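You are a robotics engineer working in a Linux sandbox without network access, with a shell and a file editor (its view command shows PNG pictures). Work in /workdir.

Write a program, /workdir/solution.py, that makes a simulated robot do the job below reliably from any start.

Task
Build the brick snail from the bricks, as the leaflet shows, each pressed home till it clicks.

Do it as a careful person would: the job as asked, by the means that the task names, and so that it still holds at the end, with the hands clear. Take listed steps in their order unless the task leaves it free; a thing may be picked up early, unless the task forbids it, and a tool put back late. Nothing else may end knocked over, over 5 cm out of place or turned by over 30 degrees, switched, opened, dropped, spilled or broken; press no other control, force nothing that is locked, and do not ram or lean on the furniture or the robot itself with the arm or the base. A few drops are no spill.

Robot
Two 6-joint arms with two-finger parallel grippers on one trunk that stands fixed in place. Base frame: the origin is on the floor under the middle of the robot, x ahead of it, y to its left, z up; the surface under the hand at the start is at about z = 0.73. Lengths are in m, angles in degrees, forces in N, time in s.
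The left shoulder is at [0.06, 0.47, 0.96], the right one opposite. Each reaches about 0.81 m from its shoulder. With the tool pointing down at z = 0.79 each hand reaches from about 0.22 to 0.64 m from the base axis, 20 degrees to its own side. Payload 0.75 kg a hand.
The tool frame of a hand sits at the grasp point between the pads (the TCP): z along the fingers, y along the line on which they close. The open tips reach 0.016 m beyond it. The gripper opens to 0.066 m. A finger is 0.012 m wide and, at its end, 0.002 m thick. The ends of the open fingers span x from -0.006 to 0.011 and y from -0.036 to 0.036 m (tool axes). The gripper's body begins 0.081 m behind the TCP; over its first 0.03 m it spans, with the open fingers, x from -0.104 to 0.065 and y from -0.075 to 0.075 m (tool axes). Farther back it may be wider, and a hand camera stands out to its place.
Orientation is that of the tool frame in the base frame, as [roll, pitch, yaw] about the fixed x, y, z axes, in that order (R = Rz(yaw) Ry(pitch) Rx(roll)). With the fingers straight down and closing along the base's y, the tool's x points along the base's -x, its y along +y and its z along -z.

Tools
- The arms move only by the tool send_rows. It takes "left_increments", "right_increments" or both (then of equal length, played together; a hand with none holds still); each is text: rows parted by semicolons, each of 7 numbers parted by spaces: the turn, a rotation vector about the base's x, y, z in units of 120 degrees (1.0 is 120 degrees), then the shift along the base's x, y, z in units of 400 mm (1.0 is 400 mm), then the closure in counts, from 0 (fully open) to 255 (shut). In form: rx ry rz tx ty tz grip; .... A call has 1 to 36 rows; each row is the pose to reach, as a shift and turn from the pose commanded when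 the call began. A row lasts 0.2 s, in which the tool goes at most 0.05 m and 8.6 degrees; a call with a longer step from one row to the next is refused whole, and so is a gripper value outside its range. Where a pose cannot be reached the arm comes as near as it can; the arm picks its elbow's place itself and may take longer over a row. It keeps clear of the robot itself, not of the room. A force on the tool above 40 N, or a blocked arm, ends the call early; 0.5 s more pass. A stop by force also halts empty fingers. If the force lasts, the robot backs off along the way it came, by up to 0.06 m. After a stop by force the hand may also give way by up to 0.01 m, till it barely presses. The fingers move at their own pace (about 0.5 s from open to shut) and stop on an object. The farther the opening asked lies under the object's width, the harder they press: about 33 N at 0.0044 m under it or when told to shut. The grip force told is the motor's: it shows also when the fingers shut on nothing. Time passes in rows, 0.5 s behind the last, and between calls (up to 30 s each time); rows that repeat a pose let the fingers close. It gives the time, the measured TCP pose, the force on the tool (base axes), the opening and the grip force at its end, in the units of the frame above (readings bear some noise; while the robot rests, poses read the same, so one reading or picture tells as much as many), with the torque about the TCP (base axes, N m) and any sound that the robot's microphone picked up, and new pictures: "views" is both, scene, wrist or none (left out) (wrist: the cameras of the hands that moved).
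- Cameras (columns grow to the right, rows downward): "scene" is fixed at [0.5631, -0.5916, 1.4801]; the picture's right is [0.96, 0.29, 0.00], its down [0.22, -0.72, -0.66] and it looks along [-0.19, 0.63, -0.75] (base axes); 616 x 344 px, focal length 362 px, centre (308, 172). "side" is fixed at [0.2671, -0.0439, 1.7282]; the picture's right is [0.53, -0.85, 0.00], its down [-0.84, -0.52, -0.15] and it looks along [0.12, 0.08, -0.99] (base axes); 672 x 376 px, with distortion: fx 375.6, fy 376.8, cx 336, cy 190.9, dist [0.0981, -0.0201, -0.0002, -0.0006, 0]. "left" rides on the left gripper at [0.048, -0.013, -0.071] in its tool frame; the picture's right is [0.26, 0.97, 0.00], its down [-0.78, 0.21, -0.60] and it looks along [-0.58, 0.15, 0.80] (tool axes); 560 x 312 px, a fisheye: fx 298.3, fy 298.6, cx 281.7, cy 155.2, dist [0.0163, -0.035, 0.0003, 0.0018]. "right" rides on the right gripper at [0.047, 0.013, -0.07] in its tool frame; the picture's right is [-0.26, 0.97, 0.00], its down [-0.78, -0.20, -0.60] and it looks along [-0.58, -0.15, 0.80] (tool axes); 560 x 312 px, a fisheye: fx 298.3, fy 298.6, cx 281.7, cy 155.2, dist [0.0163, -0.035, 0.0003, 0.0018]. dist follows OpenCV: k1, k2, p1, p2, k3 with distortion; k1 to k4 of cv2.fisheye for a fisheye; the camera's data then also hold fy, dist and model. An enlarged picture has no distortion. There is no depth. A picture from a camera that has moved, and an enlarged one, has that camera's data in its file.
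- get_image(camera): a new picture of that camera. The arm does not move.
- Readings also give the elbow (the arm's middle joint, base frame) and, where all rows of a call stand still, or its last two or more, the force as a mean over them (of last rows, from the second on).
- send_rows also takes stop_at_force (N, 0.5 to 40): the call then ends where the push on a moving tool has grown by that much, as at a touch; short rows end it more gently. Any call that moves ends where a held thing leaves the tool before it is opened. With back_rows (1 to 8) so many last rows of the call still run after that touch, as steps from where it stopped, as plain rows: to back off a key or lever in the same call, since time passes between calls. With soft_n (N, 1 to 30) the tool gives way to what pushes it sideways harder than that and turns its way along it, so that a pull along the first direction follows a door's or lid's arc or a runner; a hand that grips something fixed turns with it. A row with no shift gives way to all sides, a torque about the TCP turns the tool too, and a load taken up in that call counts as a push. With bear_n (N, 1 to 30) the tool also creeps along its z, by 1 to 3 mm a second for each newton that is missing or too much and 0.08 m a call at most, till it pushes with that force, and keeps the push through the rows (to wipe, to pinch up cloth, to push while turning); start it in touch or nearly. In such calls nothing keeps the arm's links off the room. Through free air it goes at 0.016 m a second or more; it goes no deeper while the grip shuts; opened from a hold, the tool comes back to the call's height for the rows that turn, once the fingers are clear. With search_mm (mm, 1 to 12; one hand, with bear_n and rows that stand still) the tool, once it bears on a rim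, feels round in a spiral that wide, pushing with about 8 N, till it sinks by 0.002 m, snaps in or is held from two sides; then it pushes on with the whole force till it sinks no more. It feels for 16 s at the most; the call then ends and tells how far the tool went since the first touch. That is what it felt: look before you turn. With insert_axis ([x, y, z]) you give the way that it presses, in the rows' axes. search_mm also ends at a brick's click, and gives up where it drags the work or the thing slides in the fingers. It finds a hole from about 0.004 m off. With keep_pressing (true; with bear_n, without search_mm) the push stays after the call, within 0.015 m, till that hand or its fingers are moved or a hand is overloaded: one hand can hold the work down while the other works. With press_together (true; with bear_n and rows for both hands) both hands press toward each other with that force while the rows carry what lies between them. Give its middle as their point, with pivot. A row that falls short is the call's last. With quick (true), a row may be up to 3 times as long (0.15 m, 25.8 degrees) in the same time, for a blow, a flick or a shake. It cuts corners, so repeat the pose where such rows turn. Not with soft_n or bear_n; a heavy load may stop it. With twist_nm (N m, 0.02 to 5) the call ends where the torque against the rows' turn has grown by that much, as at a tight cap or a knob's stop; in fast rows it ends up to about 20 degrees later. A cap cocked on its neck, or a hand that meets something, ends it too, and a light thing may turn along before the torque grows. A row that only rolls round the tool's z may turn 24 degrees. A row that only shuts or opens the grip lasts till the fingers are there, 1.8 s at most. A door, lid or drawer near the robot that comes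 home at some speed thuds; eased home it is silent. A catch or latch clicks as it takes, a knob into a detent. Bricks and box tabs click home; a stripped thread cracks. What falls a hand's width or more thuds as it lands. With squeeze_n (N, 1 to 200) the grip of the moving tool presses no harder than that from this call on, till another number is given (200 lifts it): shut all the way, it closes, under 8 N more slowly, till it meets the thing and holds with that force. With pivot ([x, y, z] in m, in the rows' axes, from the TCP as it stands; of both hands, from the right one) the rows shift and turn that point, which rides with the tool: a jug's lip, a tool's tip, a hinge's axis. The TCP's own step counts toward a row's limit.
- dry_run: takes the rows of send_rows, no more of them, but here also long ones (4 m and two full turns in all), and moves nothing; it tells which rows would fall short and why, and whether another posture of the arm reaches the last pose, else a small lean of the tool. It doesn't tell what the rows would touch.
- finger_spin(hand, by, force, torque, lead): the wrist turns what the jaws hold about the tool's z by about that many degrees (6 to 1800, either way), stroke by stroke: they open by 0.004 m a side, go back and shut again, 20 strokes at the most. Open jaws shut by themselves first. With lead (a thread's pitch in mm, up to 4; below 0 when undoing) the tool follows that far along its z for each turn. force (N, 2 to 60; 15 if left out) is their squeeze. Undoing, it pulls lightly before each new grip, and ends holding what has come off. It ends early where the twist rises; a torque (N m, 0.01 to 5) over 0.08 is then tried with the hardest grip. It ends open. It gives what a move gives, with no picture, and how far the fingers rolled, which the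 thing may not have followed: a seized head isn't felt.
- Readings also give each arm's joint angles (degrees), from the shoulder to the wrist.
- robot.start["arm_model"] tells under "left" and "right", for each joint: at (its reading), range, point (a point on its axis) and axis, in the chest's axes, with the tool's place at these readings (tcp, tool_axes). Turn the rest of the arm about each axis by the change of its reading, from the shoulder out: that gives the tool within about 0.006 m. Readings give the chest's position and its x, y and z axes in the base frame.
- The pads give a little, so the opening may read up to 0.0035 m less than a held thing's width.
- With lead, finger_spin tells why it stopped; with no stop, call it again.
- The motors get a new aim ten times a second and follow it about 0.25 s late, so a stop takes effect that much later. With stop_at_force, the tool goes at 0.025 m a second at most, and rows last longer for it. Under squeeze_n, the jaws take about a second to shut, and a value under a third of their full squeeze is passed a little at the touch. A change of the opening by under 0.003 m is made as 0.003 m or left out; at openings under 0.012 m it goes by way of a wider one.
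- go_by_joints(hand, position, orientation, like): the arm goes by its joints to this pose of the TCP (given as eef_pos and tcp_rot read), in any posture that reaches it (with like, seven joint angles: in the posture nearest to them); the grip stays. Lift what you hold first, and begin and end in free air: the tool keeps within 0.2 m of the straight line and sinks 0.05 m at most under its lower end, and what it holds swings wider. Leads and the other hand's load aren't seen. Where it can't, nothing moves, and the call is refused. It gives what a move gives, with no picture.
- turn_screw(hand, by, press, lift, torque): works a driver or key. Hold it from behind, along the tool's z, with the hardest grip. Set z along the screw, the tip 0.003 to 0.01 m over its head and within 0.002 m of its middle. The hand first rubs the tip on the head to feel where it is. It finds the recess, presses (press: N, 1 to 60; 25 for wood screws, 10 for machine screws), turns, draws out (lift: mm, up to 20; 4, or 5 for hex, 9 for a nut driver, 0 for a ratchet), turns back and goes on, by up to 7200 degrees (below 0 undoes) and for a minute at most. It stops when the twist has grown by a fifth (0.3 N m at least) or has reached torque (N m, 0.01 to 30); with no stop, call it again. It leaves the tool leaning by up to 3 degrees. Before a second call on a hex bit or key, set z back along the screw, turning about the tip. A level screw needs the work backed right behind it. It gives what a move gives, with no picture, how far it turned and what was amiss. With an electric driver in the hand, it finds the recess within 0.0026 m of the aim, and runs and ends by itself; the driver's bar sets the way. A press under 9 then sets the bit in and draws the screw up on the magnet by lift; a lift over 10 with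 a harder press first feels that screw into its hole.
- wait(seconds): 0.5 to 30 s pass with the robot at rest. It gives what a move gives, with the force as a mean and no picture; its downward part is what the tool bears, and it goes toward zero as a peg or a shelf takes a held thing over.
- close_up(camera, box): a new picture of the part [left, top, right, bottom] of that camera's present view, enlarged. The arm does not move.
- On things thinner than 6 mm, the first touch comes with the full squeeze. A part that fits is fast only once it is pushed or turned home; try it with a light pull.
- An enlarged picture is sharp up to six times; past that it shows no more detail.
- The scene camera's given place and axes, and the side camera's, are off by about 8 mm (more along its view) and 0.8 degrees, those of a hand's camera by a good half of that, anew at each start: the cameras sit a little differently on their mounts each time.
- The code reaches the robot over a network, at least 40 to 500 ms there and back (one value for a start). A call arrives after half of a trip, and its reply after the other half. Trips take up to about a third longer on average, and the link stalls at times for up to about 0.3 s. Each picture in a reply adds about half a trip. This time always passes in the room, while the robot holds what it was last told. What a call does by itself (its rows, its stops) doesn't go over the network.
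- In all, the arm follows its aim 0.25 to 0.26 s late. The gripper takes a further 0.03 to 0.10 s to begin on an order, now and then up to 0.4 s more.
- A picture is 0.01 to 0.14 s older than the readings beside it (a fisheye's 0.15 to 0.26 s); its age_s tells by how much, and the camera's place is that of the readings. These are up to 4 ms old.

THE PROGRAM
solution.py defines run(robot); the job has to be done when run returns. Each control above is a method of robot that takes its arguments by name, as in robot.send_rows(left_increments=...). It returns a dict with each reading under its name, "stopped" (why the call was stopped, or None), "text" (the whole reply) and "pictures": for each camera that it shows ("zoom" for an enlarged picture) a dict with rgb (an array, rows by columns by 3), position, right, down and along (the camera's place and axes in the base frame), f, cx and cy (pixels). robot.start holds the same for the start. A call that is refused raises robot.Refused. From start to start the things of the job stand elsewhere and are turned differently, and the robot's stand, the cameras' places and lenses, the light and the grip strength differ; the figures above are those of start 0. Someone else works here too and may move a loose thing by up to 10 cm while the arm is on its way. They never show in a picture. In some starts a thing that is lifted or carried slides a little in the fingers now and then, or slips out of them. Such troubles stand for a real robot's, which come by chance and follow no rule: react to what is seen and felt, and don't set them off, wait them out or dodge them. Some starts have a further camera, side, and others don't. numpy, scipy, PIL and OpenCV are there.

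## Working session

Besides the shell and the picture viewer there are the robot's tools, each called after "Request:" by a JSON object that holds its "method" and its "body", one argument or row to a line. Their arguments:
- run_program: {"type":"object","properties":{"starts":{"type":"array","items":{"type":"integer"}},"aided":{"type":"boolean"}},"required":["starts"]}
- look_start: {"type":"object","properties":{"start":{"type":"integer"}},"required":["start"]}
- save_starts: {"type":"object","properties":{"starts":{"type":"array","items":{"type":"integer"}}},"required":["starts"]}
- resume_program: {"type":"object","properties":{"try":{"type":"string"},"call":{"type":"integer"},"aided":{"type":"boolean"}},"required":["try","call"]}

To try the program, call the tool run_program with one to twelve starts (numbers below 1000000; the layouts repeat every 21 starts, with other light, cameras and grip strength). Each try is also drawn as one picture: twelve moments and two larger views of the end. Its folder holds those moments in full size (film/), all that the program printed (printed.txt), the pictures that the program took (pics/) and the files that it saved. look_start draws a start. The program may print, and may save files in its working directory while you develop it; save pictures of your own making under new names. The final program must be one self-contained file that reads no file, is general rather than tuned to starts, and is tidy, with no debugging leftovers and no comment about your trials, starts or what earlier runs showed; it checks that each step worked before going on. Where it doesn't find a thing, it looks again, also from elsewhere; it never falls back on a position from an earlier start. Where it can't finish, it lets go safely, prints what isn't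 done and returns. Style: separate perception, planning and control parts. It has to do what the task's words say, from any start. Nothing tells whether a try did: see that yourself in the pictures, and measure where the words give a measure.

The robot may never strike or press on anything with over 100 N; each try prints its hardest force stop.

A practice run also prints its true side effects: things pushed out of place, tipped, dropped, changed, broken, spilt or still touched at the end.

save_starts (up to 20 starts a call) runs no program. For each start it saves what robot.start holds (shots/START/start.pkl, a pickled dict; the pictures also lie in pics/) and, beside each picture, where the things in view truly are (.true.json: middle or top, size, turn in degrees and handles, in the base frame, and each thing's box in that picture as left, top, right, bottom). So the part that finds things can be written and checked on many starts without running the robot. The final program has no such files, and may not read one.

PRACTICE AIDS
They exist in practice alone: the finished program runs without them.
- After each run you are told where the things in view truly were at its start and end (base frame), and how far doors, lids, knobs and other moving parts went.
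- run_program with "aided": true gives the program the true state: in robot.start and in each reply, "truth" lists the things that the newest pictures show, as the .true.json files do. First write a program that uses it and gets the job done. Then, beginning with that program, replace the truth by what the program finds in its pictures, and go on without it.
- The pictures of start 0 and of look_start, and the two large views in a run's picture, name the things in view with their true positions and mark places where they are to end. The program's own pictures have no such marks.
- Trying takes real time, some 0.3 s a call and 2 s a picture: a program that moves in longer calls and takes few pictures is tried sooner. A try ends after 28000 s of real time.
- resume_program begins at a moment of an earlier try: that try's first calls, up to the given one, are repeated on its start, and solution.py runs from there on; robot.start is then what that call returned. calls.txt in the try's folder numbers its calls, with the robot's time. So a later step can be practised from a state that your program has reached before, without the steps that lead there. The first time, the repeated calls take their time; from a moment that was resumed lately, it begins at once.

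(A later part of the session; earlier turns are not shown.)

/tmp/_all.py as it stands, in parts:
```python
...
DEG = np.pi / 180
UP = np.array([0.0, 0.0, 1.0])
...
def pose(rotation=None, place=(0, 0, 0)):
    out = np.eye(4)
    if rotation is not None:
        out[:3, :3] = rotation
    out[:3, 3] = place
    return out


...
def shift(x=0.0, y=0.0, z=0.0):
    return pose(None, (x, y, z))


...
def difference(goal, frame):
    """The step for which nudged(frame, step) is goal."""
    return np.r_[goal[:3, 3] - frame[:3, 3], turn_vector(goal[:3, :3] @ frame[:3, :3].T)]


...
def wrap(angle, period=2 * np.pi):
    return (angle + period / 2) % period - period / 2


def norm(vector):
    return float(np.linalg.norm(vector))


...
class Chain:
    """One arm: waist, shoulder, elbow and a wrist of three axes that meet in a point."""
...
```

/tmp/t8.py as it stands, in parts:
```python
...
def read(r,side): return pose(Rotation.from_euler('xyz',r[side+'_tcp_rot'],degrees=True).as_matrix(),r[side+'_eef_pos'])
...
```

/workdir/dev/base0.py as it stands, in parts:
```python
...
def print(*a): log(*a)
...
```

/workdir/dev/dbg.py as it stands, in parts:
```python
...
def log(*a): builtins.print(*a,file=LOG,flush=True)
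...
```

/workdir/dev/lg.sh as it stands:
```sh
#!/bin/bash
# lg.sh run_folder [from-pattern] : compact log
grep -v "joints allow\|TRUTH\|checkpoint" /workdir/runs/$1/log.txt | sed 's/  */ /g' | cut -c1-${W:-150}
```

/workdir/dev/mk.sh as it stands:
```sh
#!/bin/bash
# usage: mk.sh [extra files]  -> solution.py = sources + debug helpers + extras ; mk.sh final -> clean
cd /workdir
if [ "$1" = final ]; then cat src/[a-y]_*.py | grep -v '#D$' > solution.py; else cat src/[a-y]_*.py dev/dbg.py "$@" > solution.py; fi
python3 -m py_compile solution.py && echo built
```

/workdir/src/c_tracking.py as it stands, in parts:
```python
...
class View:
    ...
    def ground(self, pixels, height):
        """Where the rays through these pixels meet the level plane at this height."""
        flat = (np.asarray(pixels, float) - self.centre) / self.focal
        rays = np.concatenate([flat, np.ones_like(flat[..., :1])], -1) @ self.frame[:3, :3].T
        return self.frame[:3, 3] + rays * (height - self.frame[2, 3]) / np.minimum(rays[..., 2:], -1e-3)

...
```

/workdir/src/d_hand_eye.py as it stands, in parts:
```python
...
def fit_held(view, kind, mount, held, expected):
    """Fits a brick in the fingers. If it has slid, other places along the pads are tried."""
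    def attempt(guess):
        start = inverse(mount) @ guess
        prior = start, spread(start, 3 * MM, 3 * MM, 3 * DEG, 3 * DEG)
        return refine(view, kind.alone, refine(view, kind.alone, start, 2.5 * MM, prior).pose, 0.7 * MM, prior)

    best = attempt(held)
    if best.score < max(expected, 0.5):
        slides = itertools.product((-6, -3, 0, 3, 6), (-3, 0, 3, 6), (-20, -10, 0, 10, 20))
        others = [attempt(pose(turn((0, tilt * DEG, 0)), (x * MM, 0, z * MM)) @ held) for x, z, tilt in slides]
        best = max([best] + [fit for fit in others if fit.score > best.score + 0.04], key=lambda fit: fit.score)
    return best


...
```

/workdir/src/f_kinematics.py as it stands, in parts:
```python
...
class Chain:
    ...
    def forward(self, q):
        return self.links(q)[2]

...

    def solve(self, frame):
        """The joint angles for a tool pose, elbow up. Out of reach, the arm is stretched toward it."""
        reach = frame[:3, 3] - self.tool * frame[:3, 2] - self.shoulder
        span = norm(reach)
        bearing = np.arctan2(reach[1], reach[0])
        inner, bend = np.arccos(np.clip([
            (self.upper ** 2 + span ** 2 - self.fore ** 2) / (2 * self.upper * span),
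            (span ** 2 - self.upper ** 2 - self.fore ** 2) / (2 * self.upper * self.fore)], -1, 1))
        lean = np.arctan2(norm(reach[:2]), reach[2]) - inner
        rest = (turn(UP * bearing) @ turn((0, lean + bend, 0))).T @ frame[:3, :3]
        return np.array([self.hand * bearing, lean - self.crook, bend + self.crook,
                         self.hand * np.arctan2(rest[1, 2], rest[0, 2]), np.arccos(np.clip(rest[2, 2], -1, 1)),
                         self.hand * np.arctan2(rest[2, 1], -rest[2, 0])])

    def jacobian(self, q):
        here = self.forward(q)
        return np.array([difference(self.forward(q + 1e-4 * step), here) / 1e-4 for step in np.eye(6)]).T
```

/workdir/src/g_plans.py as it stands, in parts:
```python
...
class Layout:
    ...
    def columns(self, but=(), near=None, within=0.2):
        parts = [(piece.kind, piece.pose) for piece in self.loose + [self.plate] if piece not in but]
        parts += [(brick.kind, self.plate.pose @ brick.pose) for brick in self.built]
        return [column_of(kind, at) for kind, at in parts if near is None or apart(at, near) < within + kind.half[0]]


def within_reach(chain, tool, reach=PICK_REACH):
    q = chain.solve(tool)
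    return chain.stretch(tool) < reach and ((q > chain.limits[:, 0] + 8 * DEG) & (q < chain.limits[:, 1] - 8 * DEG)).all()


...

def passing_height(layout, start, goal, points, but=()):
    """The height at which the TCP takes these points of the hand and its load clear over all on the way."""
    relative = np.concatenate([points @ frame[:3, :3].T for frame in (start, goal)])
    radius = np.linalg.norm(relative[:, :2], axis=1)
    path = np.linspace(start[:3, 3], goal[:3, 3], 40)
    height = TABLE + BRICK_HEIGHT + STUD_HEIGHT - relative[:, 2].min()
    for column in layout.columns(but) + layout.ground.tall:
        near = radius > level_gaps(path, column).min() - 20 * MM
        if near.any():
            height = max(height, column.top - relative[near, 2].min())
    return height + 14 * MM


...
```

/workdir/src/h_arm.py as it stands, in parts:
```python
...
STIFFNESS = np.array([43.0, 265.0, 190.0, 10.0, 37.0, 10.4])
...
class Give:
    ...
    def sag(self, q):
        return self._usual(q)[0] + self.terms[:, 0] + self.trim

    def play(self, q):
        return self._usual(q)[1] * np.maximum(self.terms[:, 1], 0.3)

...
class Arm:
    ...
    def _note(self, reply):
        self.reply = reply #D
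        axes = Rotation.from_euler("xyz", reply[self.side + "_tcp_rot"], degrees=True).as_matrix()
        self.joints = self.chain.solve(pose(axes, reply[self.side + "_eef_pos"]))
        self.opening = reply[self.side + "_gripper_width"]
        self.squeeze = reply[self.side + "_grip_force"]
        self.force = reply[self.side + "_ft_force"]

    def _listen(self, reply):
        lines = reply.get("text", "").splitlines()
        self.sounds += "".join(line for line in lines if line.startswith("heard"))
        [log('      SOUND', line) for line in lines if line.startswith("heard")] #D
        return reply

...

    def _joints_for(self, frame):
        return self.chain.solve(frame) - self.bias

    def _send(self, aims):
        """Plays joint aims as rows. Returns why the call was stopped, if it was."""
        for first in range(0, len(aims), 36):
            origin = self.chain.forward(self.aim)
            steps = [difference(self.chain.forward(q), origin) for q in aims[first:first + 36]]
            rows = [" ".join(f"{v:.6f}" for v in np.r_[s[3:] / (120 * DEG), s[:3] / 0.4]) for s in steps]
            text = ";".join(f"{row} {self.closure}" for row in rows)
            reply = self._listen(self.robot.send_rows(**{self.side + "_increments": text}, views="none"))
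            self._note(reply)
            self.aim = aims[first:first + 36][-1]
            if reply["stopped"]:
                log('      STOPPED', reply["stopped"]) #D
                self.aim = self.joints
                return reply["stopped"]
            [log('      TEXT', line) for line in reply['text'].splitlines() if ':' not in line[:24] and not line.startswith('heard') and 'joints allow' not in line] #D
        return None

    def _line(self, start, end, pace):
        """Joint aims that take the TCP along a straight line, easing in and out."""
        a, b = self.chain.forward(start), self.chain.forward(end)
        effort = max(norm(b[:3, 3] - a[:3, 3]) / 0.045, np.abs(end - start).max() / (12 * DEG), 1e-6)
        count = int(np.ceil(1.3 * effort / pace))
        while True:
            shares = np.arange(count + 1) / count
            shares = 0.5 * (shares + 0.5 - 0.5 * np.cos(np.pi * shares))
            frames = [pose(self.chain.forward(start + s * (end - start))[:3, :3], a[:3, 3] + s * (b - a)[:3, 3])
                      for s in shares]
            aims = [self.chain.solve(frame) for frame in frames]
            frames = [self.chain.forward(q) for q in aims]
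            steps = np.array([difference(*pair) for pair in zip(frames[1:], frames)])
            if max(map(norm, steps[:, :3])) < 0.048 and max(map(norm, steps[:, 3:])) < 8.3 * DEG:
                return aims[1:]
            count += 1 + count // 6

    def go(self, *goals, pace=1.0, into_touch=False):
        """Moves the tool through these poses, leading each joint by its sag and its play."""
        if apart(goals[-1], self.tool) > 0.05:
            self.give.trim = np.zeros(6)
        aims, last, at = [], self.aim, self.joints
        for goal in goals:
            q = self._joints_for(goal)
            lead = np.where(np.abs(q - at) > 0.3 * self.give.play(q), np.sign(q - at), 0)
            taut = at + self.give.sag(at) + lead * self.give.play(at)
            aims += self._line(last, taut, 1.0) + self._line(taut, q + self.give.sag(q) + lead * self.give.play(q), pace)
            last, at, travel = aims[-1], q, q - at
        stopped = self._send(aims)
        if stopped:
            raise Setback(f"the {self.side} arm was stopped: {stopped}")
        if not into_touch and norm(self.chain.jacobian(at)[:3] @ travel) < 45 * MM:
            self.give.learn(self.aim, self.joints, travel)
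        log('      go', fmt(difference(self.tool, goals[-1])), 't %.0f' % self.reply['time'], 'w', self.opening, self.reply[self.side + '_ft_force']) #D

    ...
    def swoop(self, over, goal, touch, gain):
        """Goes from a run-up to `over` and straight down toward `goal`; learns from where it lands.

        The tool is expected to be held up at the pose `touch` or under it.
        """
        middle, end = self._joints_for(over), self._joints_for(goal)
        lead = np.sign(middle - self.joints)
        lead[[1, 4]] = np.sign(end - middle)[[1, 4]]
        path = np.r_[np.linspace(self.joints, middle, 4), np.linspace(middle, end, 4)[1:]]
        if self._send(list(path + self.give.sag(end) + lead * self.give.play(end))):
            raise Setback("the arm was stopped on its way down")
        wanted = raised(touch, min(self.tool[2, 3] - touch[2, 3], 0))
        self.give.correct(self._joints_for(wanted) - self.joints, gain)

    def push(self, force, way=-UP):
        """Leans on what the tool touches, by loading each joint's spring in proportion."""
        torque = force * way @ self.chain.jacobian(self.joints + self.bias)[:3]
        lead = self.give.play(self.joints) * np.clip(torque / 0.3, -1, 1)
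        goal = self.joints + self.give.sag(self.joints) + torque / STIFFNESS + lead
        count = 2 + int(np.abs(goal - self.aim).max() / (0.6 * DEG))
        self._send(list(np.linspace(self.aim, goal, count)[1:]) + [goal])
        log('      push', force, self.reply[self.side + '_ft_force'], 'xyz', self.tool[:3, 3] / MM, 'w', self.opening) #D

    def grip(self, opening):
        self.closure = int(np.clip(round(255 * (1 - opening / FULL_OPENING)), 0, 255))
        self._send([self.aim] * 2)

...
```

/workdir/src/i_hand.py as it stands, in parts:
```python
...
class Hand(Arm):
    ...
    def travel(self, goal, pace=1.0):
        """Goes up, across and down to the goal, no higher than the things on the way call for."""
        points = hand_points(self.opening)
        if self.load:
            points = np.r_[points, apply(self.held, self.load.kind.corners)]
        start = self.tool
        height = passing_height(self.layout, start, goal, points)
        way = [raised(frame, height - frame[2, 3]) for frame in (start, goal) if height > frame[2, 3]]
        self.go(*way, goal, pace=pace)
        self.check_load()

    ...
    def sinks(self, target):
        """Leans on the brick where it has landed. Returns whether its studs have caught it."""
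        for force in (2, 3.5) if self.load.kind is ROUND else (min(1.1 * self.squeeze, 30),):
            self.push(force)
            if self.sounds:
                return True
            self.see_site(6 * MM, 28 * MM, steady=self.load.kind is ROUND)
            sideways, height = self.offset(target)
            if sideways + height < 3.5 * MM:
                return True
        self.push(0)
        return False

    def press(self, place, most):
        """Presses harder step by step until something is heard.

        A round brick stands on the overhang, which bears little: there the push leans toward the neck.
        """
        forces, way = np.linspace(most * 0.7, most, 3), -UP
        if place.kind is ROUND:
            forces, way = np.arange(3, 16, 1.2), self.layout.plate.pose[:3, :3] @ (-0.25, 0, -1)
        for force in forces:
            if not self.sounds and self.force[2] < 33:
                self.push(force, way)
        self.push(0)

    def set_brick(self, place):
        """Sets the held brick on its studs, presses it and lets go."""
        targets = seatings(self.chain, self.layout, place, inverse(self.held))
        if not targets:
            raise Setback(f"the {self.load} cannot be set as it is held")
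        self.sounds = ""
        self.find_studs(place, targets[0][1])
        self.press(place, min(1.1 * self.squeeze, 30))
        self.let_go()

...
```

View /workdir/runs/026_start4/film.png

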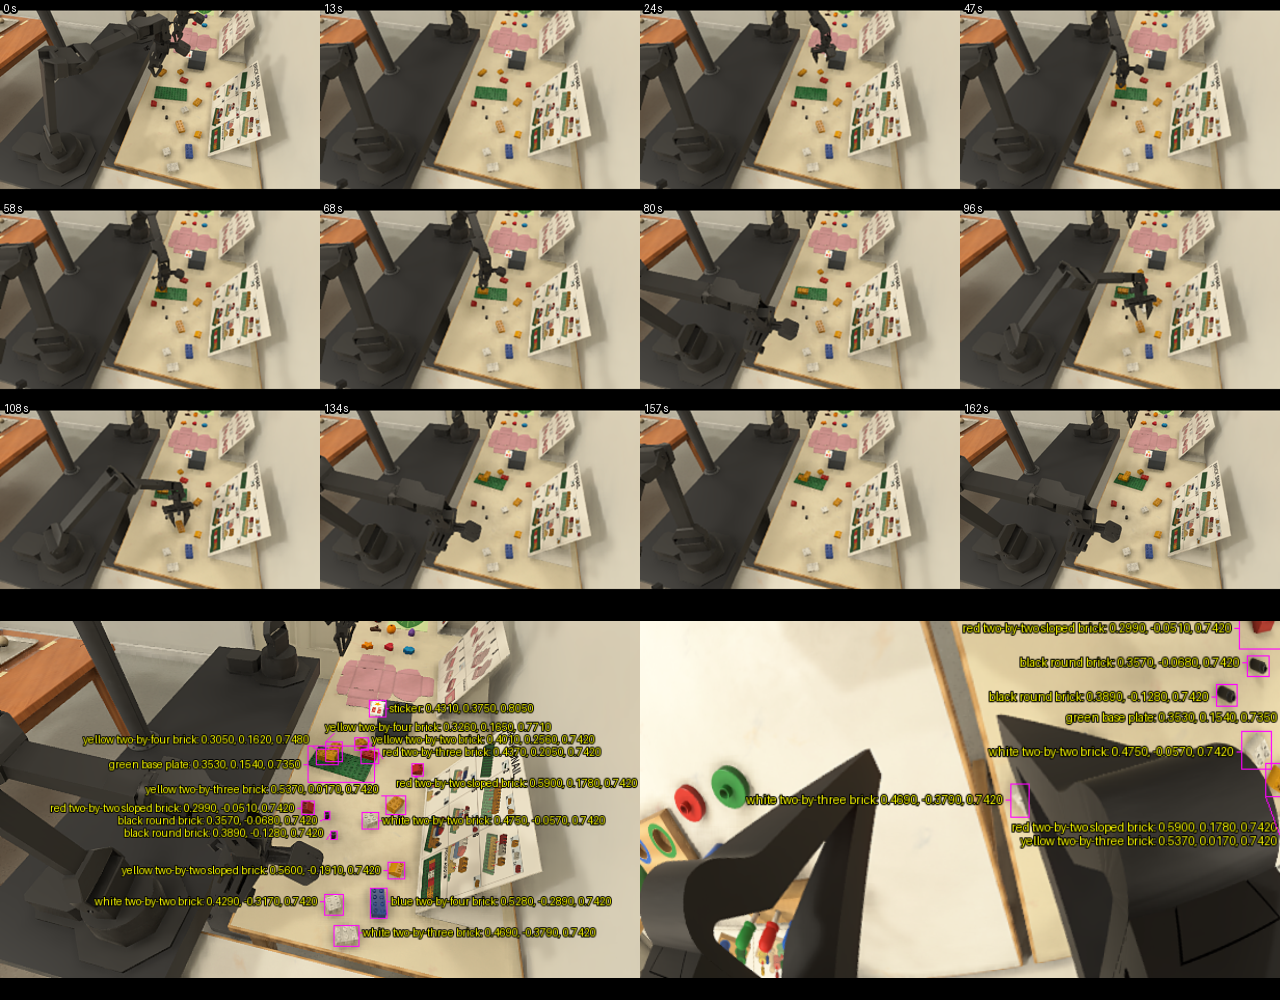

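```bash
cd /workdir; dev/lg.sh 026_start4 | sed -n '76,100p' | grep -v " pic "; echo; dev/lg.sh 026_start6 | grep -v " pic " | sed -n '74,100p'; echo;  dev/lg.sh 026_start10 | grep -v " pic " | sed -n '50,85p'; grep checkpoint runs/026_start{10,3,6}/log.txt | cut -c1-260
```

```text
 go [ 0.2 -1.3 0.3 | -0.0 0.1 -0.4] t 106 w 0.048 [-4.7, -4.7, 1.9]
 go [ -0.3 -1.3 -0.0 | -0.3 0.2 -0.1] t 108 w 0.048 [-4.7, -4.8, 2.3]
 shut 0.0304 29.3
 go [ -0.5 -0.4 0.4 | -0.2 0.2 0.1] t 111 w 0.0304 [5.3, 5.8, -4.0]
 held 0.73 n335 [ 0.0 -1.1 -0.1 | 2.0 -0.2 1.0]
 to [0.32 0.15]
 go [ 1.0 0.3 4.3 | 0.6 0.2 0.5] t 122 w 0.0304 [-0.4, -1.0, 3.5]
 held 0.58 n328 [ 0.2 0.7 3.9 | -1.1 -1.5 -1.5]
 go [ 5.1 11.9 32.4 | 3.3 -0.9 -0.1] t 125 w 0.0304 [-3.4, -5.5, 20.8]
 TEXT right hand out of reach, approached as far as the arm can: row 1 (row 1: the arm can't take that pose from this posture; short by 0.0 m and 4.0 
 go [ 1.6 -0.5 -0.4 | 4.1 -1.3 -0.0] t 129 w 0.0394 [1.5, 4.0, -4.1]
 go [ -4.5 -0.3 -5.3 | 0.5 4.7 -0.0] t 134 w 0.0394 [1.2, 0.6, -2.8]
PICK yellow 2x4 brick [0.326 0.163] 0.23 0.0476
 go [ 1.7 -0.9 1.0 | -0.3 -0.4 -0.3] t 140 w 0.0476 [-2.8, 4.0, 1.6]
 sight brick 4 rise 0 0.15 0.16 n394 [ 26.5 -6.3 -0.7 | 0.4 0.4 -4.9]
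 sight brick 4 rise 0.006 0.22 0.15 n394 [ 9.8 6.4 8.2 | -2.1 -0.5 0.2]
 sight brick 4 rise -0.006 0.45 0.55 n394 [ 30.6 1.6 -13.1 | -1.9 0.4 -0.3]
SETBACK the yellow 2x4 brick is not where it was seen
 go [ -1.9 -2.5 -0.2 | -0.2 -0.5 -0.1] t 146 w 0.0476 [4.7, -2.3, 0.9]
 go [ -0.3 -7.8 -2.2 | -0.1 0.2 -0.1] t 149 w 0.0476 [-1.2, -4.4, -0.8]
 go [ -2.5 5.3 -2.0 | 3.7 0.8 0.5] t 152 w 0.0394 [0.1, 2.9, -2.0]
SETBACK no loose yellow 2x4 brick is to be seen
SETBACK no loose yellow 2x4 brick is to be seen
 go [ -2.3 -1.3 -2.3 | -0.1 0.3 0.2] t 157 w 0.0476 [-3.9, 0.9, -1.7]

 shut 0.0304 33.2
 go [ 0.0 0.1 3.2 | 0.1 -0.3 -0.0] t 100 w 0.0304 [2.8, 1.0, -4.7]
 held 0.63 n333 [ 0.2 -0.2 -4.0 | -0.3 -0.2 -0.3]
 go [ -0.7 -0.3 -0.6 | 0.1 -0.5 0.2] t 102 w 0.0304 [5.1, 5.0, -2.7]
 held 0.67 n330 [ 0.2 0.0 -0.2 | 0.1 0.3 0.1]
 sight plate 12 rise 0 0.67 0.78 n663 [ -0.6 2.9 1.8 | 0.1 -0.0 -0.1]
 go [ -0.5 -0.2 -1.2 | -0.0 -0.6 -0.1] t 103 w 0.0304 [-3.8, -3.7, 2.0]
 held 0.68 n330 [ 0.0 -0.0 -0.0 | 0.1 0.0 0.0]
 sight plate 12 rise 0 0.67 0.79 n715 [ -0.4 0.6 -1.4 | -0.1 0.1 0.3]
 REL [ -1.0 0.8 6.5 | 0.6 0.2 -0.1]
 push 30 [7.9, 8.9, 34.4] xyz [ 391.885 -129.814 764.639] w 0.0304
 held 0.68 n328 [ -0.1 0.1 -2.2 | -0.5 0.3 -0.0]
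 sight plate 12 rise 0 0.41 0.48 n762 [ 2.6 4.2 -0.1 | 0.4 0.1 0.3]
 sight plate 12 rise 0.006 0.28 0.30 n741 [ 0.9 -4.4 5.0 | -0.1 0.1 -0.4]
 sight plate 12 rise -0.006 0.17 0.15 n743 [ 5.9 5.6 -4.8 | 0.2 -0.2 0.0]
 sight plate 12 rise 0 0.41 0.49 n759 [ 2.8 4.3 -0.3 | 0.6 0.2 0.5]
 sight plate 12 rise 0.006 0.34 0.39 n746 [ 1.0 -3.2 4.7 | -0.4 0.1 -0.5]
 sight plate 12 rise -0.006 0.18 0.17 n736 [ 2.6 18.1 -5.6 | -0.2 0.0 1.1]
SETBACK the plate is not where it was seen
 go [ -2.0 -2.1 -3.7 | -0.2 0.3 0.2] t 110 w 0.0304 [0.8, 0.5, -4.2]
 go [ -0.3 -0.7 -1.4 | -0.5 0.1 -0.4] t 113 w 0.0304 [0.4, 0.3, 1.5]
 held 0.72 n329 [ -0.3 0.1 0.3 | -0.2 -0.2 -0.2]
 go [ -0.0 0.5 4.3 | -0.1 0.1 -0.1] t 115 w 0.0304 [-1.2, -5.7, 17.8]
 go [ 0.0 -0.3 -2.1 | -0.4 0.3 -0.2] t 118 w 0.0394 [-0.5, -0.3, -3.8]
 go [ -5.6 0.8 -5.8 | -0.2 1.1 -0.4] t 122 w 0.0394 [-0.3, 0.1, -3.7]
 go [ -0.1 8.3 -5.0 | 0.2 0.4 0.3] t 125 w 0.0394 [-0.5, 3.2, -1.3]
 go [ -3.2 -0.6 -4.8 | 0.0 0.6 -0.4] t 128 w 0.0394 [-3.3, -0.4, -0.7]

 go [ -0.1 0.7 2.0 | -0.2 0.5 0.0] t 77 w 0.051 [-6.9, -6.0, 2.4]
 sight brick 4 rise 0 0.69 0.85 n394 [ -0.7 0.6 0.4 | -0.3 0.5 -0.3]
 go [ -1.1 0.3 0.7 | -0.2 0.3 -0.2] t 79 w 0.051 [-2.2, -3.9, 2.0]
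 go [ -0.4 1.5 2.3 | -0.1 0.4 0.1] t 80 w 0.051 [-7.2, -7.3, 5.2]
 go [ -1.0 0.9 -2.0 | -0.4 0.6 0.3] t 82 w 0.051 [7.4, 7.6, -5.2]
 go [ -0.3 0.1 -2.8 | -0.2 0.5 0.0] t 83 w 0.051 [7.1, 7.6, -3.9]
 go [ -0.1 -0.2 0.1 | -0.1 -0.1 0.1] t 84 w 0.051 [-4.3, -5.3, 3.6]
 go [ 1.3 0.4 2.5 | 0.1 -0.0 -0.4] t 85 w 0.051 [-8.2, -9.9, 7.5]
 go [ -0.7 -1.1 -4.3 | -0.2 0.5 -0.3] t 86 w 0.051 [7.4, 8.3, -4.7]
 go [ -0.3 -0.1 -3.5 | -0.1 0.4 -0.2] t 88 w 0.051 [7.8, 8.8, -4.5]
 go [ -0.8 0.1 -3.3 | -0.3 0.3 0.1] t 89 w 0.051 [-5.8, -6.4, 3.0]
 go [ 0.5 -0.2 -1.5 | -0.1 0.2 -0.2] t 90 w 0.051 [7.7, 7.8, -3.8]
 go [ -0.3 0.7 -1.4 | 0.1 0.3 0.1] t 91 w 0.051 [-6.0, -6.1, 2.2]
 go [ 0.7 1.2 2.4 | 0.1 0.1 0.2] t 92 w 0.051 [-7.5, -7.1, 5.3]
 go [ -0.4 -0.6 -3.5 | -0.4 0.3 0.2] t 94 w 0.051 [7.5, 8.0, -5.3]
 go [ 0.6 -0.7 -3.0 | 0.0 0.4 -0.1] t 95 w 0.051 [8.3, 8.6, -4.7]
 go [ -0.7 0.6 -2.5 | 0.0 0.1 0.3] t 96 w 0.051 [-5.8, -6.1, 2.8]
 go [ 0.7 0.2 -1.9 | 0.0 -0.2 -0.2] t 98 w 0.051 [6.9, 7.2, -4.2]
 go [ 0.8 -0.1 -1.0 | 0.2 0.2 -0.2] t 99 w 0.051 [-6.3, -7.0, 2.6]
 go [ 2.3 0.2 2.4 | 0.2 0.0 -0.3] t 100 w 0.051 [-6.6, -7.1, 5.7]
SETBACK the fingers do not get down to the yellow 2x4 brick
 go [ -1.4 3.8 -1.6 | 0.7 0.0 0.2] t 105 w 0.051 [4.6, 1.6, 0.7]
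 go [ 1.1 9.2 -4.2 | 0.2 -0.4 0.8] t 108 w 0.051 [-0.4, 3.0, -0.7]
 go [ -3.5 1.4 -4.9 | 0.6 0.3 0.2] t 112 w 0.051 [-3.0, -0.1, -1.2]
RELAY yellow 2x4 brick [0.514 0.079] right 8.22 0.05160000000000001 lean [-0.604 -0.342]
 go [ -1.1 0.5 -0.1 | 0.1 -0.1 -0.1] t 118 w 0.051 [-5.4, -6.2, 2.1]
 sight brick 4 rise 0 0.75 0.89 n394 [ 5.0 3.4 0.0 | -0.0 -0.3 -0.1]
 go [ -0.7 -0.2 -0.9 | -0.1 0.2 0.3] t 120 w 0.051 [-5.6, -5.5, 2.4]
 sight brick 4 rise 0 0.69 0.84 n394 [ 0.2 0.2 0.5 | -0.1 0.1 0.0]
 go [ -0.1 -0.5 0.4 | -0.0 0.2 -0.1] t 121 w 0.051 [-4.4, -7.1, 3.1]
 go [ 0.9 0.4 1.9 | 0.1 0.1 -0.1] t 123 w 0.051 [-6.0, -5.9, 3.5]
 shut 0.0312 33.0
 go [ -1.0 -0.4 -1.3 | -0.2 0.5 -0.0] t 126 w 0.0312 [6.4, 5.9, -4.7]
 held 0.71 n32 [ 6.5 -0.4 5.1 | 1.5 19.0 -4.1]
 to [ 0.32 -0.24]
 TEXT right hand out of reach, approached as far as the arm can: row 19 (row 19: joint 6 at its end (1 is at the shoulder); short by 0.004 m and 4.0 d
runs/026_start10/log.txt:  checkpoint 12.7 [1. 1. 1. 1. 1. 1.] [1. 1. 1. 1. 1. 1.] [0. 0. 0. 0. 0. 0.] [0. 0. 0. 0. 0. 0.]
runs/026_start10/log.txt:  checkpoint 69.2 [1. 1. 1. 1. 1. 1.] [1.011 0.974 1.03  1.085 1.112 0.816] [0. 0. 0. 0. 0. 0.] [-0.024 -0.338  0.092  0.458  0.307 -0.27 ]
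runs/026_start3/log.txt:  checkpoint 12.5 [1. 1. 1. 1. 1. 1.] [1. 1. 1. 1. 1. 1.] [0. 0. 0. 0. 0. 0.] [0. 0. 0. 0. 0. 0.]
runs/026_start3/log.txt:  checkpoint 353.6 [1.161 0.881 1.049 3.89  1.471 3.906] [1. 1. 1. 1. 1. 1.] [-0.357  0.878  0.548  0.588 -0.528 -0.465] [0. 0. 0. 0. 0. 0.]
runs/026_start3/log.txt:  checkpoint 415.8 [1.349 0.963 1.049 3.89  1.367 3.906] [1. 1. 1. 1. 1. 1.] [-0.306  0.908  0.548  0.588 -0.484 -0.465] [0. 0. 0. 0. 0. 0.]
runs/026_start3/log.txt:  checkpoint 553.4 [1.349 1.093 0.925 4.211 1.266 4.087] [1.083 1.082 0.897 1.108 1.141 1.19 ] [-0.306  0.616  1.149  0.928 -0.926 -0.592] [ 0.172 -0.631  0.508 -0.271  0.008  0.226]
runs/026_start3/log.txt:  checkpoint 603.9 [1.605 1.084 0.938 4.843 1.344 4.959] [1.083 1.082 0.897 1.108 1.141 1.19 ] [-0.294  0.855  0.995  0.971 -1.049 -0.75 ] [ 0.172 -0.631  0.508 -0.271  0.008  0.226]
runs/026_start3/log.txt:  checkpoint 724.9 [1.772 1.07  0.872 4.901 1.563 4.873] [1.083 1.078 0.95  1.919 1.19  1.645] [-0.253  0.727  1.054  0.978 -0.981 -0.672] [ 0.172 -0.699  0.444  0.219  0.178 -0.202]
runs/026_start3/log.txt:  checkpoint 928.7 [1.91  0.93  0.733 5.601 1.968 5.19 ] [1.083 1.078 0.95  1.919 1.19  1.645] [-0.307  0.592  1.104  0.618 -1.055 -0.457] [ 0.172 -0.699  0.444  0.219  0.178 -0.202]
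runs/026_start3/log.txt:  checkpoint 1040.4 [2.049 0.996 0.767 5.814 2.099 5.195] [1.168 1.125 0.911 1.919 1.152 1.614] [-0.26   0.6    1.129  0.615 -0.963 -0.304] [ 0.105 -0.649  0.465  0.219  0.151 -0.172]
runs/026_start3/log.txt:  checkpoint 1087.5 [2.147 1.021 1.003 5.716 2.163 5.535] [1.168 1.125 0.911 1.919 1.152 1.614] [-0.256  0.893  0.874  0.545 -0.667 -0.423] [ 0.105 -0.649  0.465  0.219  0.151 -0.172]
runs/026_start3/log.txt:  checkpoint 1194.4 [2.587 1.518 1.702 6.981 3.031 7.092] [1.168 1.125 0.911 1.919 1.152 1.614] [-0.45   0.882  1.802  0.951 -2.166 -1.006] [ 0.105 -0.649  0.465  0.219  0.151 -0.172]
runs/026_start6/log.txt:  checkpoint 11.6 [1. 1. 1. 1. 1. 1.] [1. 1. 1. 1. 1. 1.] [0. 0. 0. 0. 0. 0.] [0. 0. 0. 0. 0. 0.]
```

```bash
cd /workdir; dev/lg.sh 026_start3 | grep -v " pic \| held \| sight" | awk '/PICK yellow 2x4/{n++} n==1' | sed -n '1,75p'; sed -n '100,106p' runs/026_start3/calls.txt;  sed -n '50,56p' runs/026_start6/calls.txt; sed -n '100,106p' runs/026_start12/calls.txt
```

```text
PICK yellow 2x4 brick [0.305 0.237] 0.72 0.041600000000000005
 go [ 1.5 -1.1 -2.5 | -0.2 0.1 -0.1] t 73 w 0.0416 [3.3, -3.0, -2.4]
 go [ 0.4 -0.5 0.9 | 0.0 0.3 -0.0] t 75 w 0.0416 [0.9, -1.1, 1.8]
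 go [ 1.3 -1.0 0.2 | -0.2 0.2 -0.1] t 76 w 0.0416 [1.0, -1.2, 2.8]
 go [ 0.7 -1.5 -0.8 | -0.0 0.2 -0.1] t 78 w 0.0416 [1.1, -0.8, 1.1]
 shut 0.0304 32.7
 go [ 0.2 -0.8 -2.1 | -0.0 0.1 0.1] t 81 w 0.0304 [-0.2, 1.0, -4.7]
 go [ -1.1 -0.1 0.5 | -0.2 -0.7 0.1] t 87 w 0.0304 [-6.6, 4.8, 1.2]
 go [ -0.1 -1.2 -0.9 | -0.3 -0.6 -0.1] t 89 w 0.0304 [-3.2, 3.3, 2.1]
 REL [ -2.5 -3.6 4.7 | -1.0 -0.1 -0.0]
 go [ -1.3 2.9 0.4 | -0.0 0.0 0.0] t 93 w 0.0304 [7.2, -4.3, -3.2]
 REL [ -0.4 -0.9 4.9 | -0.3 -0.1 -0.1]
 STOPPED stopped in row 7 (left hand): the force on the tool passed its limit at 40 N (the readings are from after the stop); the commanded pose is no
 push 30 [1.6, -1.4, 2.6] xyz [499.18 176.48 766.398] w 0.0304
 REL [ -0.6 -0.9 4.3 | 0.3 0.2 0.0]
 push 0 [0.5, -0.1, -4.3] xyz [498.088 176.239 768.546] w 0.0304
 go [ 3.0 -0.7 12.9 | -0.6 -0.5 0.1] t 102 w 0.0304 [8.3, -6.0, -3.2]
 hang? 0.12 [ 0.6 0.0 3.4 | -1.2 4.2 0.0]
 REL [ 0.5 -5.5 18.4 | -1.2 0.8 0.2]
 go [ -0.3 1.1 3.7 | -0.0 0.1 -0.2] t 107 w 0.0304 [5.4, -2.9, -2.3]
 REL [ 0.5 -3.9 12.0 | -0.6 0.0 -0.2]
 go [ 0.4 -0.2 5.2 | -0.4 -0.0 -0.1] t 111 w 0.0304 [7.3, -6.3, -3.0]
 REL [ -1.1 -4.1 11.3 | -0.8 0.3 0.1]
 go [ 0.4 -1.7 4.4 | -0.2 0.1 -0.1] t 116 w 0.0304 [7.8, -5.5, -3.7]
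 REL [ -0.9 -2.4 9.9 | -0.4 0.1 0.2]
 go [ -0.2 0.6 3.2 | -0.1 -0.1 -0.1] t 120 w 0.0304 [7.4, -6.1, -3.2]
 REL [ -1.4 -2.7 8.4 | -0.7 0.1 0.0]
 go [ -0.1 1.5 1.9 | 0.0 0.2 -0.2] t 124 w 0.0304 [7.4, -5.6, -3.9]
 REL [ 0.4 -3.3 9.8 | -0.8 0.2 0.0]
 go [ -0.1 0.4 1.2 | -0.0 0.2 -0.2] t 128 w 0.0304 [8.6, -6.3, -3.3]
 REL [ -0.7 -2.9 9.1 | -0.6 -0.0 -0.2]
 go [ -1.2 0.3 -0.9 | 0.2 0.1 -0.1] t 132 w 0.0304 [7.9, -5.8, -3.5]
 REL [ -0.2 -1.3 9.1 | -0.5 0.1 0.1]
 go [ -1.8 -0.2 -1.1 | 0.1 0.2 -0.3] t 137 w 0.0304 [8.9, -5.9, -3.9]
 REL [ -0.4 -3.5 10.4 | -0.8 0.1 -0.1]
 go [ -2.0 -0.4 -1.3 | 0.2 0.4 -0.1] t 141 w 0.0304 [8.3, -5.3, -3.0]
 REL [ -1.7 -5.0 10.2 | -1.1 0.3 0.1]
 go [ -1.6 0.0 -2.2 | 0.1 0.3 -0.3] t 145 w 0.0304 [8.5, -5.0, -4.1]
 REL [ -0.8 -5.8 10.3 | -1.2 0.1 -0.2]
 go [ -1.9 1.7 -4.8 | 0.6 0.6 0.0] t 150 w 0.0304 [8.1, -5.8, -3.4]
 REL [ -0.3 -2.4 9.8 | -0.4 0.2 0.1]
 go [ -3.4 1.7 -3.2 | 0.3 0.5 -0.3] t 154 w 0.0304 [8.1, -5.5, -2.3]
 REL [ 0.3 -2.0 9.5 | -0.7 -0.1 0.0]
 go [ -2.4 -0.4 -3.7 | 0.2 0.5 0.1] t 158 w 0.0304 [7.0, -4.9, -3.3]
 REL [ -1.7 -4.6 11.1 | -1.1 0.2 -0.1]
 go [ -3.8 1.2 -5.3 | 0.4 0.7 -0.1] t 162 w 0.0304 [8.3, -5.2, -3.4]
 REL [ -0.2 -3.1 9.7 | -0.5 0.0 -0.0]
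 go [ -2.6 1.1 -5.9 | 0.4 0.6 0.0] t 166 w 0.0304 [8.1, -5.7, -3.9]
 REL [ -0.3 -5.7 11.7 | -1.1 0.2 0.1]
 go [ -3.3 3.5 -4.6 | 0.5 0.8 -0.0] t 171 w 0.0304 [7.3, -6.5, -4.1]
 REL [ -0.6 -2.7 8.2 | -0.5 0.1 0.2]
 go [ -3.0 1.4 -6.4 | 0.3 0.8 -0.2] t 175 w 0.0304 [8.8, -6.0, -3.7]
 REL [ -1.0 -2.9 9.9 | -0.7 0.1 -0.1]
 go [ -2.3 3.1 -5.5 | 0.5 0.7 -0.0] t 179 w 0.0304 [9.0, -5.0, -3.7]
 REL [ -0.3 -3.0 9.4 | -0.6 -0.1 -0.1]
 go [ -3.6 2.0 -5.3 | 0.3 0.7 -0.0] t 184 w 0.0304 [6.9, -5.3, -3.4]
 REL [ -0.4 -2.7 8.1 | -0.6 0.3 0.2]
 go [ -3.9 2.9 -6.2 | 0.5 0.6 -0.3] t 188 w 0.0304 [8.7, -5.6, -2.8]
 REL [ -0.4 -3.9 10.3 | -1.0 0.1 -0.2]
 go [ -4.6 2.1 -7.0 | 0.5 0.8 -0.2] t 192 w 0.0304 [7.9, -4.8, -3.1]
 REL [ -1.9 -2.9 9.9 | -0.5 0.3 -0.1]
 go [ -3.5 1.7 -6.7 | 0.7 0.7 0.0] t 196 w 0.0304 [8.1, -5.9, -3.3]
 REL [ 0.3 -3.6 10.4 | -0.8 0.1 0.1]
 go [ -1.7 2.1 -6.1 | 0.7 0.8 -0.3] t 200 w 0.0304 [8.9, -5.8, -4.0]
 REL [ 0.0 -3.7 9.1 | -0.6 0.1 -0.1]
 go [ -4.3 2.7 -6.8 | 0.6 0.8 -0.0] t 205 w 0.0304 [8.0, -5.5, -3.1]
 REL [ -1.2 -2.2 9.3 | -0.6 0.1 -0.1]
 go [ -1.4 1.3 -7.3 | 0.5 0.8 -0.0] t 209 w 0.0304 [8.1, -6.1, -3.2]
 REL [ 0.2 -2.4 8.2 | -0.5 0.3 0.1]
 go [ -4.6 2.2 -6.0 | 0.4 0.7 -0.3] t 213 w 0.0304 [8.5, -5.6, -3.4]
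 REL [ 0.2 -1.6 8.7 | -0.7 0.0 -0.1]
 go [ -3.5 2.7 -5.9 | 0.5 0.5 0.0] t 218 w 0.0304 [8.5, -5.6, -3.3]
 REL [ -1.2 -3.7 10.0 | -0.8 0.2 0.1]
 go [ -2.8 0.1 -7.6 | 0.5 0.7 -0.2] t 222 w 0.0304 [7.8, -5.2, -3.7]
 REL [ -1.6 -2.7 9.7 | -0.6 0.2 -0.1]
100 149.5 s send_rows
101 149.7 s close_up
102 152.1 s send_rows
103 153.7 s send_rows
104 153.9 s close_up
105 156.3 s send_rows
106 157.9 s send_rows
50 64.4 s send_rows
51 64.5 s get_image
52 68.0 s send_rows
53 69.2 s send_rows
54 72.5 s send_rows
55 72.6 s close_up
56 74.3 s send_rows
100 135.2 s send_rows
101 136.8 s send_rows
102 138.9 s send_rows
103 139.9 s send_rows
104 141.1 s send_rows
105 142.4 s send_rows
106 142.5 s close_up
```

```bash
cd /workdir; python3 - <<'E'
exec(open('dev/lib.py').read())
d=pickle.load(open('shots/0/start.pkl','rb'))
C=Chain(d['arm_model']['left'],shift(0,0,.96));print(C.limits/DEG,C.upper,C.fore,C.tool,C.crook/DEG);print([k for k in d])
E
grep -h TEXT runs/026*/log.txt | cut -c1-330 | sort | uniq -c | sort -rn | head
```

```text
[[-175.  175.]
 [-104.   70.]
 [   2.  178.]
 [-175.  175.]
 [-105.  126.]
 [-175.  175.]] 0.30584979973836823 0.29998429958916184 0.19972826540076918 11.228108998133894
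['stopped', 'text', 'time', 'left_eef_pos', 'left_tcp_rot', 'left_ft_force', 'left_moment', 'left_gripper_width', 'left_grip_force', 'left_joint angles', 'left_elbow', 'right_eef_pos', 'right_tcp_rot', 'right_ft_force', 'right_moment', 'right_gripper_width', 'right_grip_force', 'right_joint angles', 'right_elbow', 'chest position', 'chest axes', 'pictures', 'arm_model']
      2       TEXT right hand out of reach, approached as far as the arm can: row 1 (row 1: joint 6 at its end (1 is at the shoulder); short by 0.001 m and 5.0 degrees)
      2       TEXT left hand out of reach, approached as far as the arm can: row 1 (row 1: joint 2 at its end (1 is at the shoulder); short by 0.007 m and 1.0 degrees)
      1       TEXT right hand out of reach, approached as far as the arm can: row 2 (row 2: joint 6 at its end (1 is at the shoulder); short by 0.002 m and 5.0 degrees)
      1       TEXT right hand out of reach, approached as far as the arm can: row 19 (row 19: joint 6 at its end (1 is at the shoulder); short by 0.004 m and 4.0 degrees)
      1       TEXT right hand out of reach, approached as far as the arm can: row 1 (row 1: the arm can't take that pose from this posture; short by 0.0 m and 4.0 degrees)
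      1       TEXT right hand out of reach, approached as far as the arm can: row 1 (row 1: joint 6 at its end (1 is at the shoulder); short by 0.013 m and 3.0 degrees)
      1       TEXT right hand out of reach, approached as far as the arm can: row 1 (row 1: joint 6 at its end (1 is at the shoulder); short by 0.01 m and 3.0 degrees)
      1       TEXT right hand out of reach, approached as far as the arm can: row 1 (row 1: joint 6 at its end (1 is at the shoulder); short by 0.001 m and 6.0 degrees)
      1       TEXT left hand out of reach, approached as far as the arm can: row 2 (row 2: joint 2 at its end (1 is at the shoulder); short by 0.005 m and 0.0 degrees)
      1       TEXT left hand out of reach, approached as far as the arm can: row 1 (row 1: joint 2 at its end (1 is at the shoulder); short by 0.034 m and 5.0 degrees)
```

```bash
cd /workdir; python3 - <<'E'
def sub(f,a,b):
    s=open(f).read();assert s.count(a)==1,(f,a,s.count(a));open(f,'w').write(s.replace(a,b))
f='src/h_arm.py'
s=open(f).read()
a=s.index('    def _joints_for(');b=s.index('    def go(')
s=s[:a]+'''    def _joints_for(self, frame):
        return self.chain.solve(frame, self.joints + self.bias) - self.bias

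    def _send(self, aims):
        """Plays joint aims as rows and rests on the last. Returns why the call was stopped, if it was."""
        rows = []
        for aim in aims:
            rows += self.chain.steps(rows[-1] if rows else self.aim, aim)
        rows += rows[-1:] * 2
        while rows:
            part, rows = rows[:36], rows[36:]
            steps = [difference(self.chain.forward(q), self.chain.forward(self.aim)) for q in part]
            numbers = [" ".join(f"{v:.6f}" for v in np.r_[s[3:] / (120 * DEG), s[:3] / 0.4]) for s in steps]
            text = ";".join(f"{row} {self.closure}" for row in numbers)
            reply = self._listen(self.robot.send_rows(**{self.side + "_increments": text}, views="none"))
            self._note(reply)
            self.aim = part[-1]
            [log('      TEXT', line) for line in reply['text'].splitlines() if ':' not in line[:24] and not line.startswith('heard') and 'joints allow' not in line] #D
            if reply["stopped"] or "out of reach" in reply["text"]:
                log('      STOPPED', reply["stopped"], self.force, (self.aim - self.joints) / DEG, (self._felt_aim() - self.joints) / DEG) #D
                self.aim = self._felt_aim()
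                return reply["stopped"] or "it cannot reach that far"
        return None

    def _felt_aim(self):
        """The aim that the joints are pulled toward, reckoned from the force that the stiff ones read."""
        stretch = -np.r_[self.force, self.moment] @ self.chain.jacobian(self.joints) / STIFFNESS
        return self.joints + self.give.sag(self.joints) + stretch * (0, 1, 1, 0, 1, 0)

    def _line(self, start, end, pace):
        """Joint aims that take the TCP along a straight line, easing in and out."""
        a, b = self.chain.forward(start), self.chain.forward(end)
        effort = max(norm(b[:3, 3] - a[:3, 3]) / 0.045, np.abs(end - start).max() / (12 * DEG),
                     norm(difference(b, a)[3:]) / (8 * DEG), 1e-6)
        count = int(np.ceil(1.3 * effort / pace))
        shares = np.arange(1, count + 1) / count
        aims = []
        for share in 0.5 * (shares + 0.5 - 0.5 * np.cos(np.pi * shares)):
            q = start + share * (end - start)
            aims.append(self.chain.solve(pose(self.chain.forward(q)[:3, :3], (a + share * (b - a))[:3, 3]), q))
        return aims

'''+s[b:]
open(f,'w').write(s)
sub(f,'''        self.force = reply[self.side + "_ft_force"]
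''','''        self.force = reply.get(self.side + "_mean force", reply[self.side + "_ft_force"])
        self.moment = reply[self.side + "_moment"]
''')
sub(f,'''self._send(list(np.linspace(self.aim, goal, count)[1:]) + [goal])''','''self._send(np.linspace(self.aim, goal, count)[1:])''')
sub(f,"self._send([self.aim] * 2)","self._send([self.aim])")
sub(f,"np.maximum(self.terms[:, 1], 0.3)","np.clip(self.terms[:, 1], 0.4, 2.2)")
sub(f,"if self._send(list(path + self.give.sag(end) + lead * self.give.play(end))):","if self._send(path + self.give.sag(end) + lead * self.give.play(end)):")
sub(f,"self.reply[self.side + '_ft_force']) #D","self.force, 'sync', (self._felt_aim() - self.aim)[[1, 2, 4]] / DEG) #D")
sub(f,"self.reply[self.side + '_ft_force'], 'xyz'","self.force, 'sync', (self._felt_aim() - self.aim)[[1, 2, 4]] / DEG, 'xyz'")
f='src/f_kinematics.py'
sub(f,'''    def solve(self, frame):
        """The joint angles for a tool pose, elbow up. Out of reach, the arm is stretched toward it."""
''','''    def solve(self, frame, near=None):
        """The joint angles for a tool pose, elbow up. Out of reach, the arm is stretched toward it.

        The last joint is not sent the long way round from `near` for a pose just past its end.
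        """
''')
sub(f,'''        return np.array([self.hand * bearing, lean - self.crook, bend + self.crook,
                         self.hand * np.arctan2(rest[1, 2], rest[0, 2]), np.arccos(np.clip(rest[2, 2], -1, 1)),
                         self.hand * np.arctan2(rest[2, 1], -rest[2, 0])])
''','''        q = np.array([self.hand * bearing, lean - self.crook, bend + self.crook,
                      self.hand * np.arctan2(rest[1, 2], rest[0, 2]), np.arccos(np.clip(rest[2, 2], -1, 1)),
                      self.hand * np.arctan2(rest[2, 1], -rest[2, 0])])
        if near is not None and abs(wrap(q[5] - near[5])) < 25 * DEG:
            q[5] = near[5] + wrap(q[5] - near[5])
        return q

    def steps(self, start, end):
        """Joint angles from `start` to `end`, kept inside their limits, each no more than a row from the last."""
        end = np.clip(end, self.limits[:, 0] + DEG, self.limits[:, 1] - DEG)
        step = difference(self.forward(end), self.forward(start))
        if norm(step[:3]) < 0.048 and norm(step[3:]) < 8.3 * DEG and np.abs(end - start).max() < 20 * DEG:
            return [end]
        middle = (start + end) / 2
        return self.steps(start, middle) + self.steps(middle, end)
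''')
f='src/g_plans.py'
sub(f,'''    return chain.stretch(tool) < reach and ((q > chain.limits[:, 0] + 8 * DEG) & (q < chain.limits[:, 1] - 8 * DEG)).all()
''','''    spare = np.minimum(q - chain.limits[:, 0], chain.limits[:, 1] - q)
    return chain.stretch(tool) < reach and spare.min() > 14 * DEG and q[4] > 16 * DEG
''')
sub(f,'''def passing_height(layout, start, goal, points, but=()):''','''def passing_height(chain, layout, start, goal, points):''')
sub(f,'''    relative = np.concatenate([points @ frame[:3, :3].T for frame in (start, goal)])
''','''    postures = np.linspace(chain.solve(start), chain.solve(goal), 13)
    relative = np.concatenate([points @ chain.forward(q)[:3, :3].T for q in postures])
''')
sub(f,"layout.columns(but) + layout.ground.tall","layout.columns() + layout.ground.tall")
f='src/i_hand.py'
sub(f,"passing_height(self.layout,","passing_height(self.chain, self.layout,")
sub(f,"else (min(1.1 * self.squeeze, 30),):","else (min(1.1 * self.squeeze, 24),):")
sub(f,"if not self.sounds and self.force[2] < 33:","if not self.sounds and norm(self.force) < 34:")
sub(f,"np.linspace(most * 0.7, most, 3), -UP","np.arange(min(most, 20), most + 1, 3), -UP")
sub(f,"self.press(place, min(1.1 * self.squeeze, 30))","self.press(place, min(1.2 * self.squeeze, 32))")
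sub(f,"most=29","most=32")
f='src/d_hand_eye.py'
sub(f,'''        best = max([best] + [fit for fit in others if fit.score > best.score + 0.04], key=lambda fit: fit.score)
''','''        better = [fit for fit in others if fit.score > best.score + 0.04]
        best = max([best] + better, key=lambda fit: (fit.score - 0.3) * fit.count)
''')
E
dev/mk.sh dev/aid.py
```

```text
built
```

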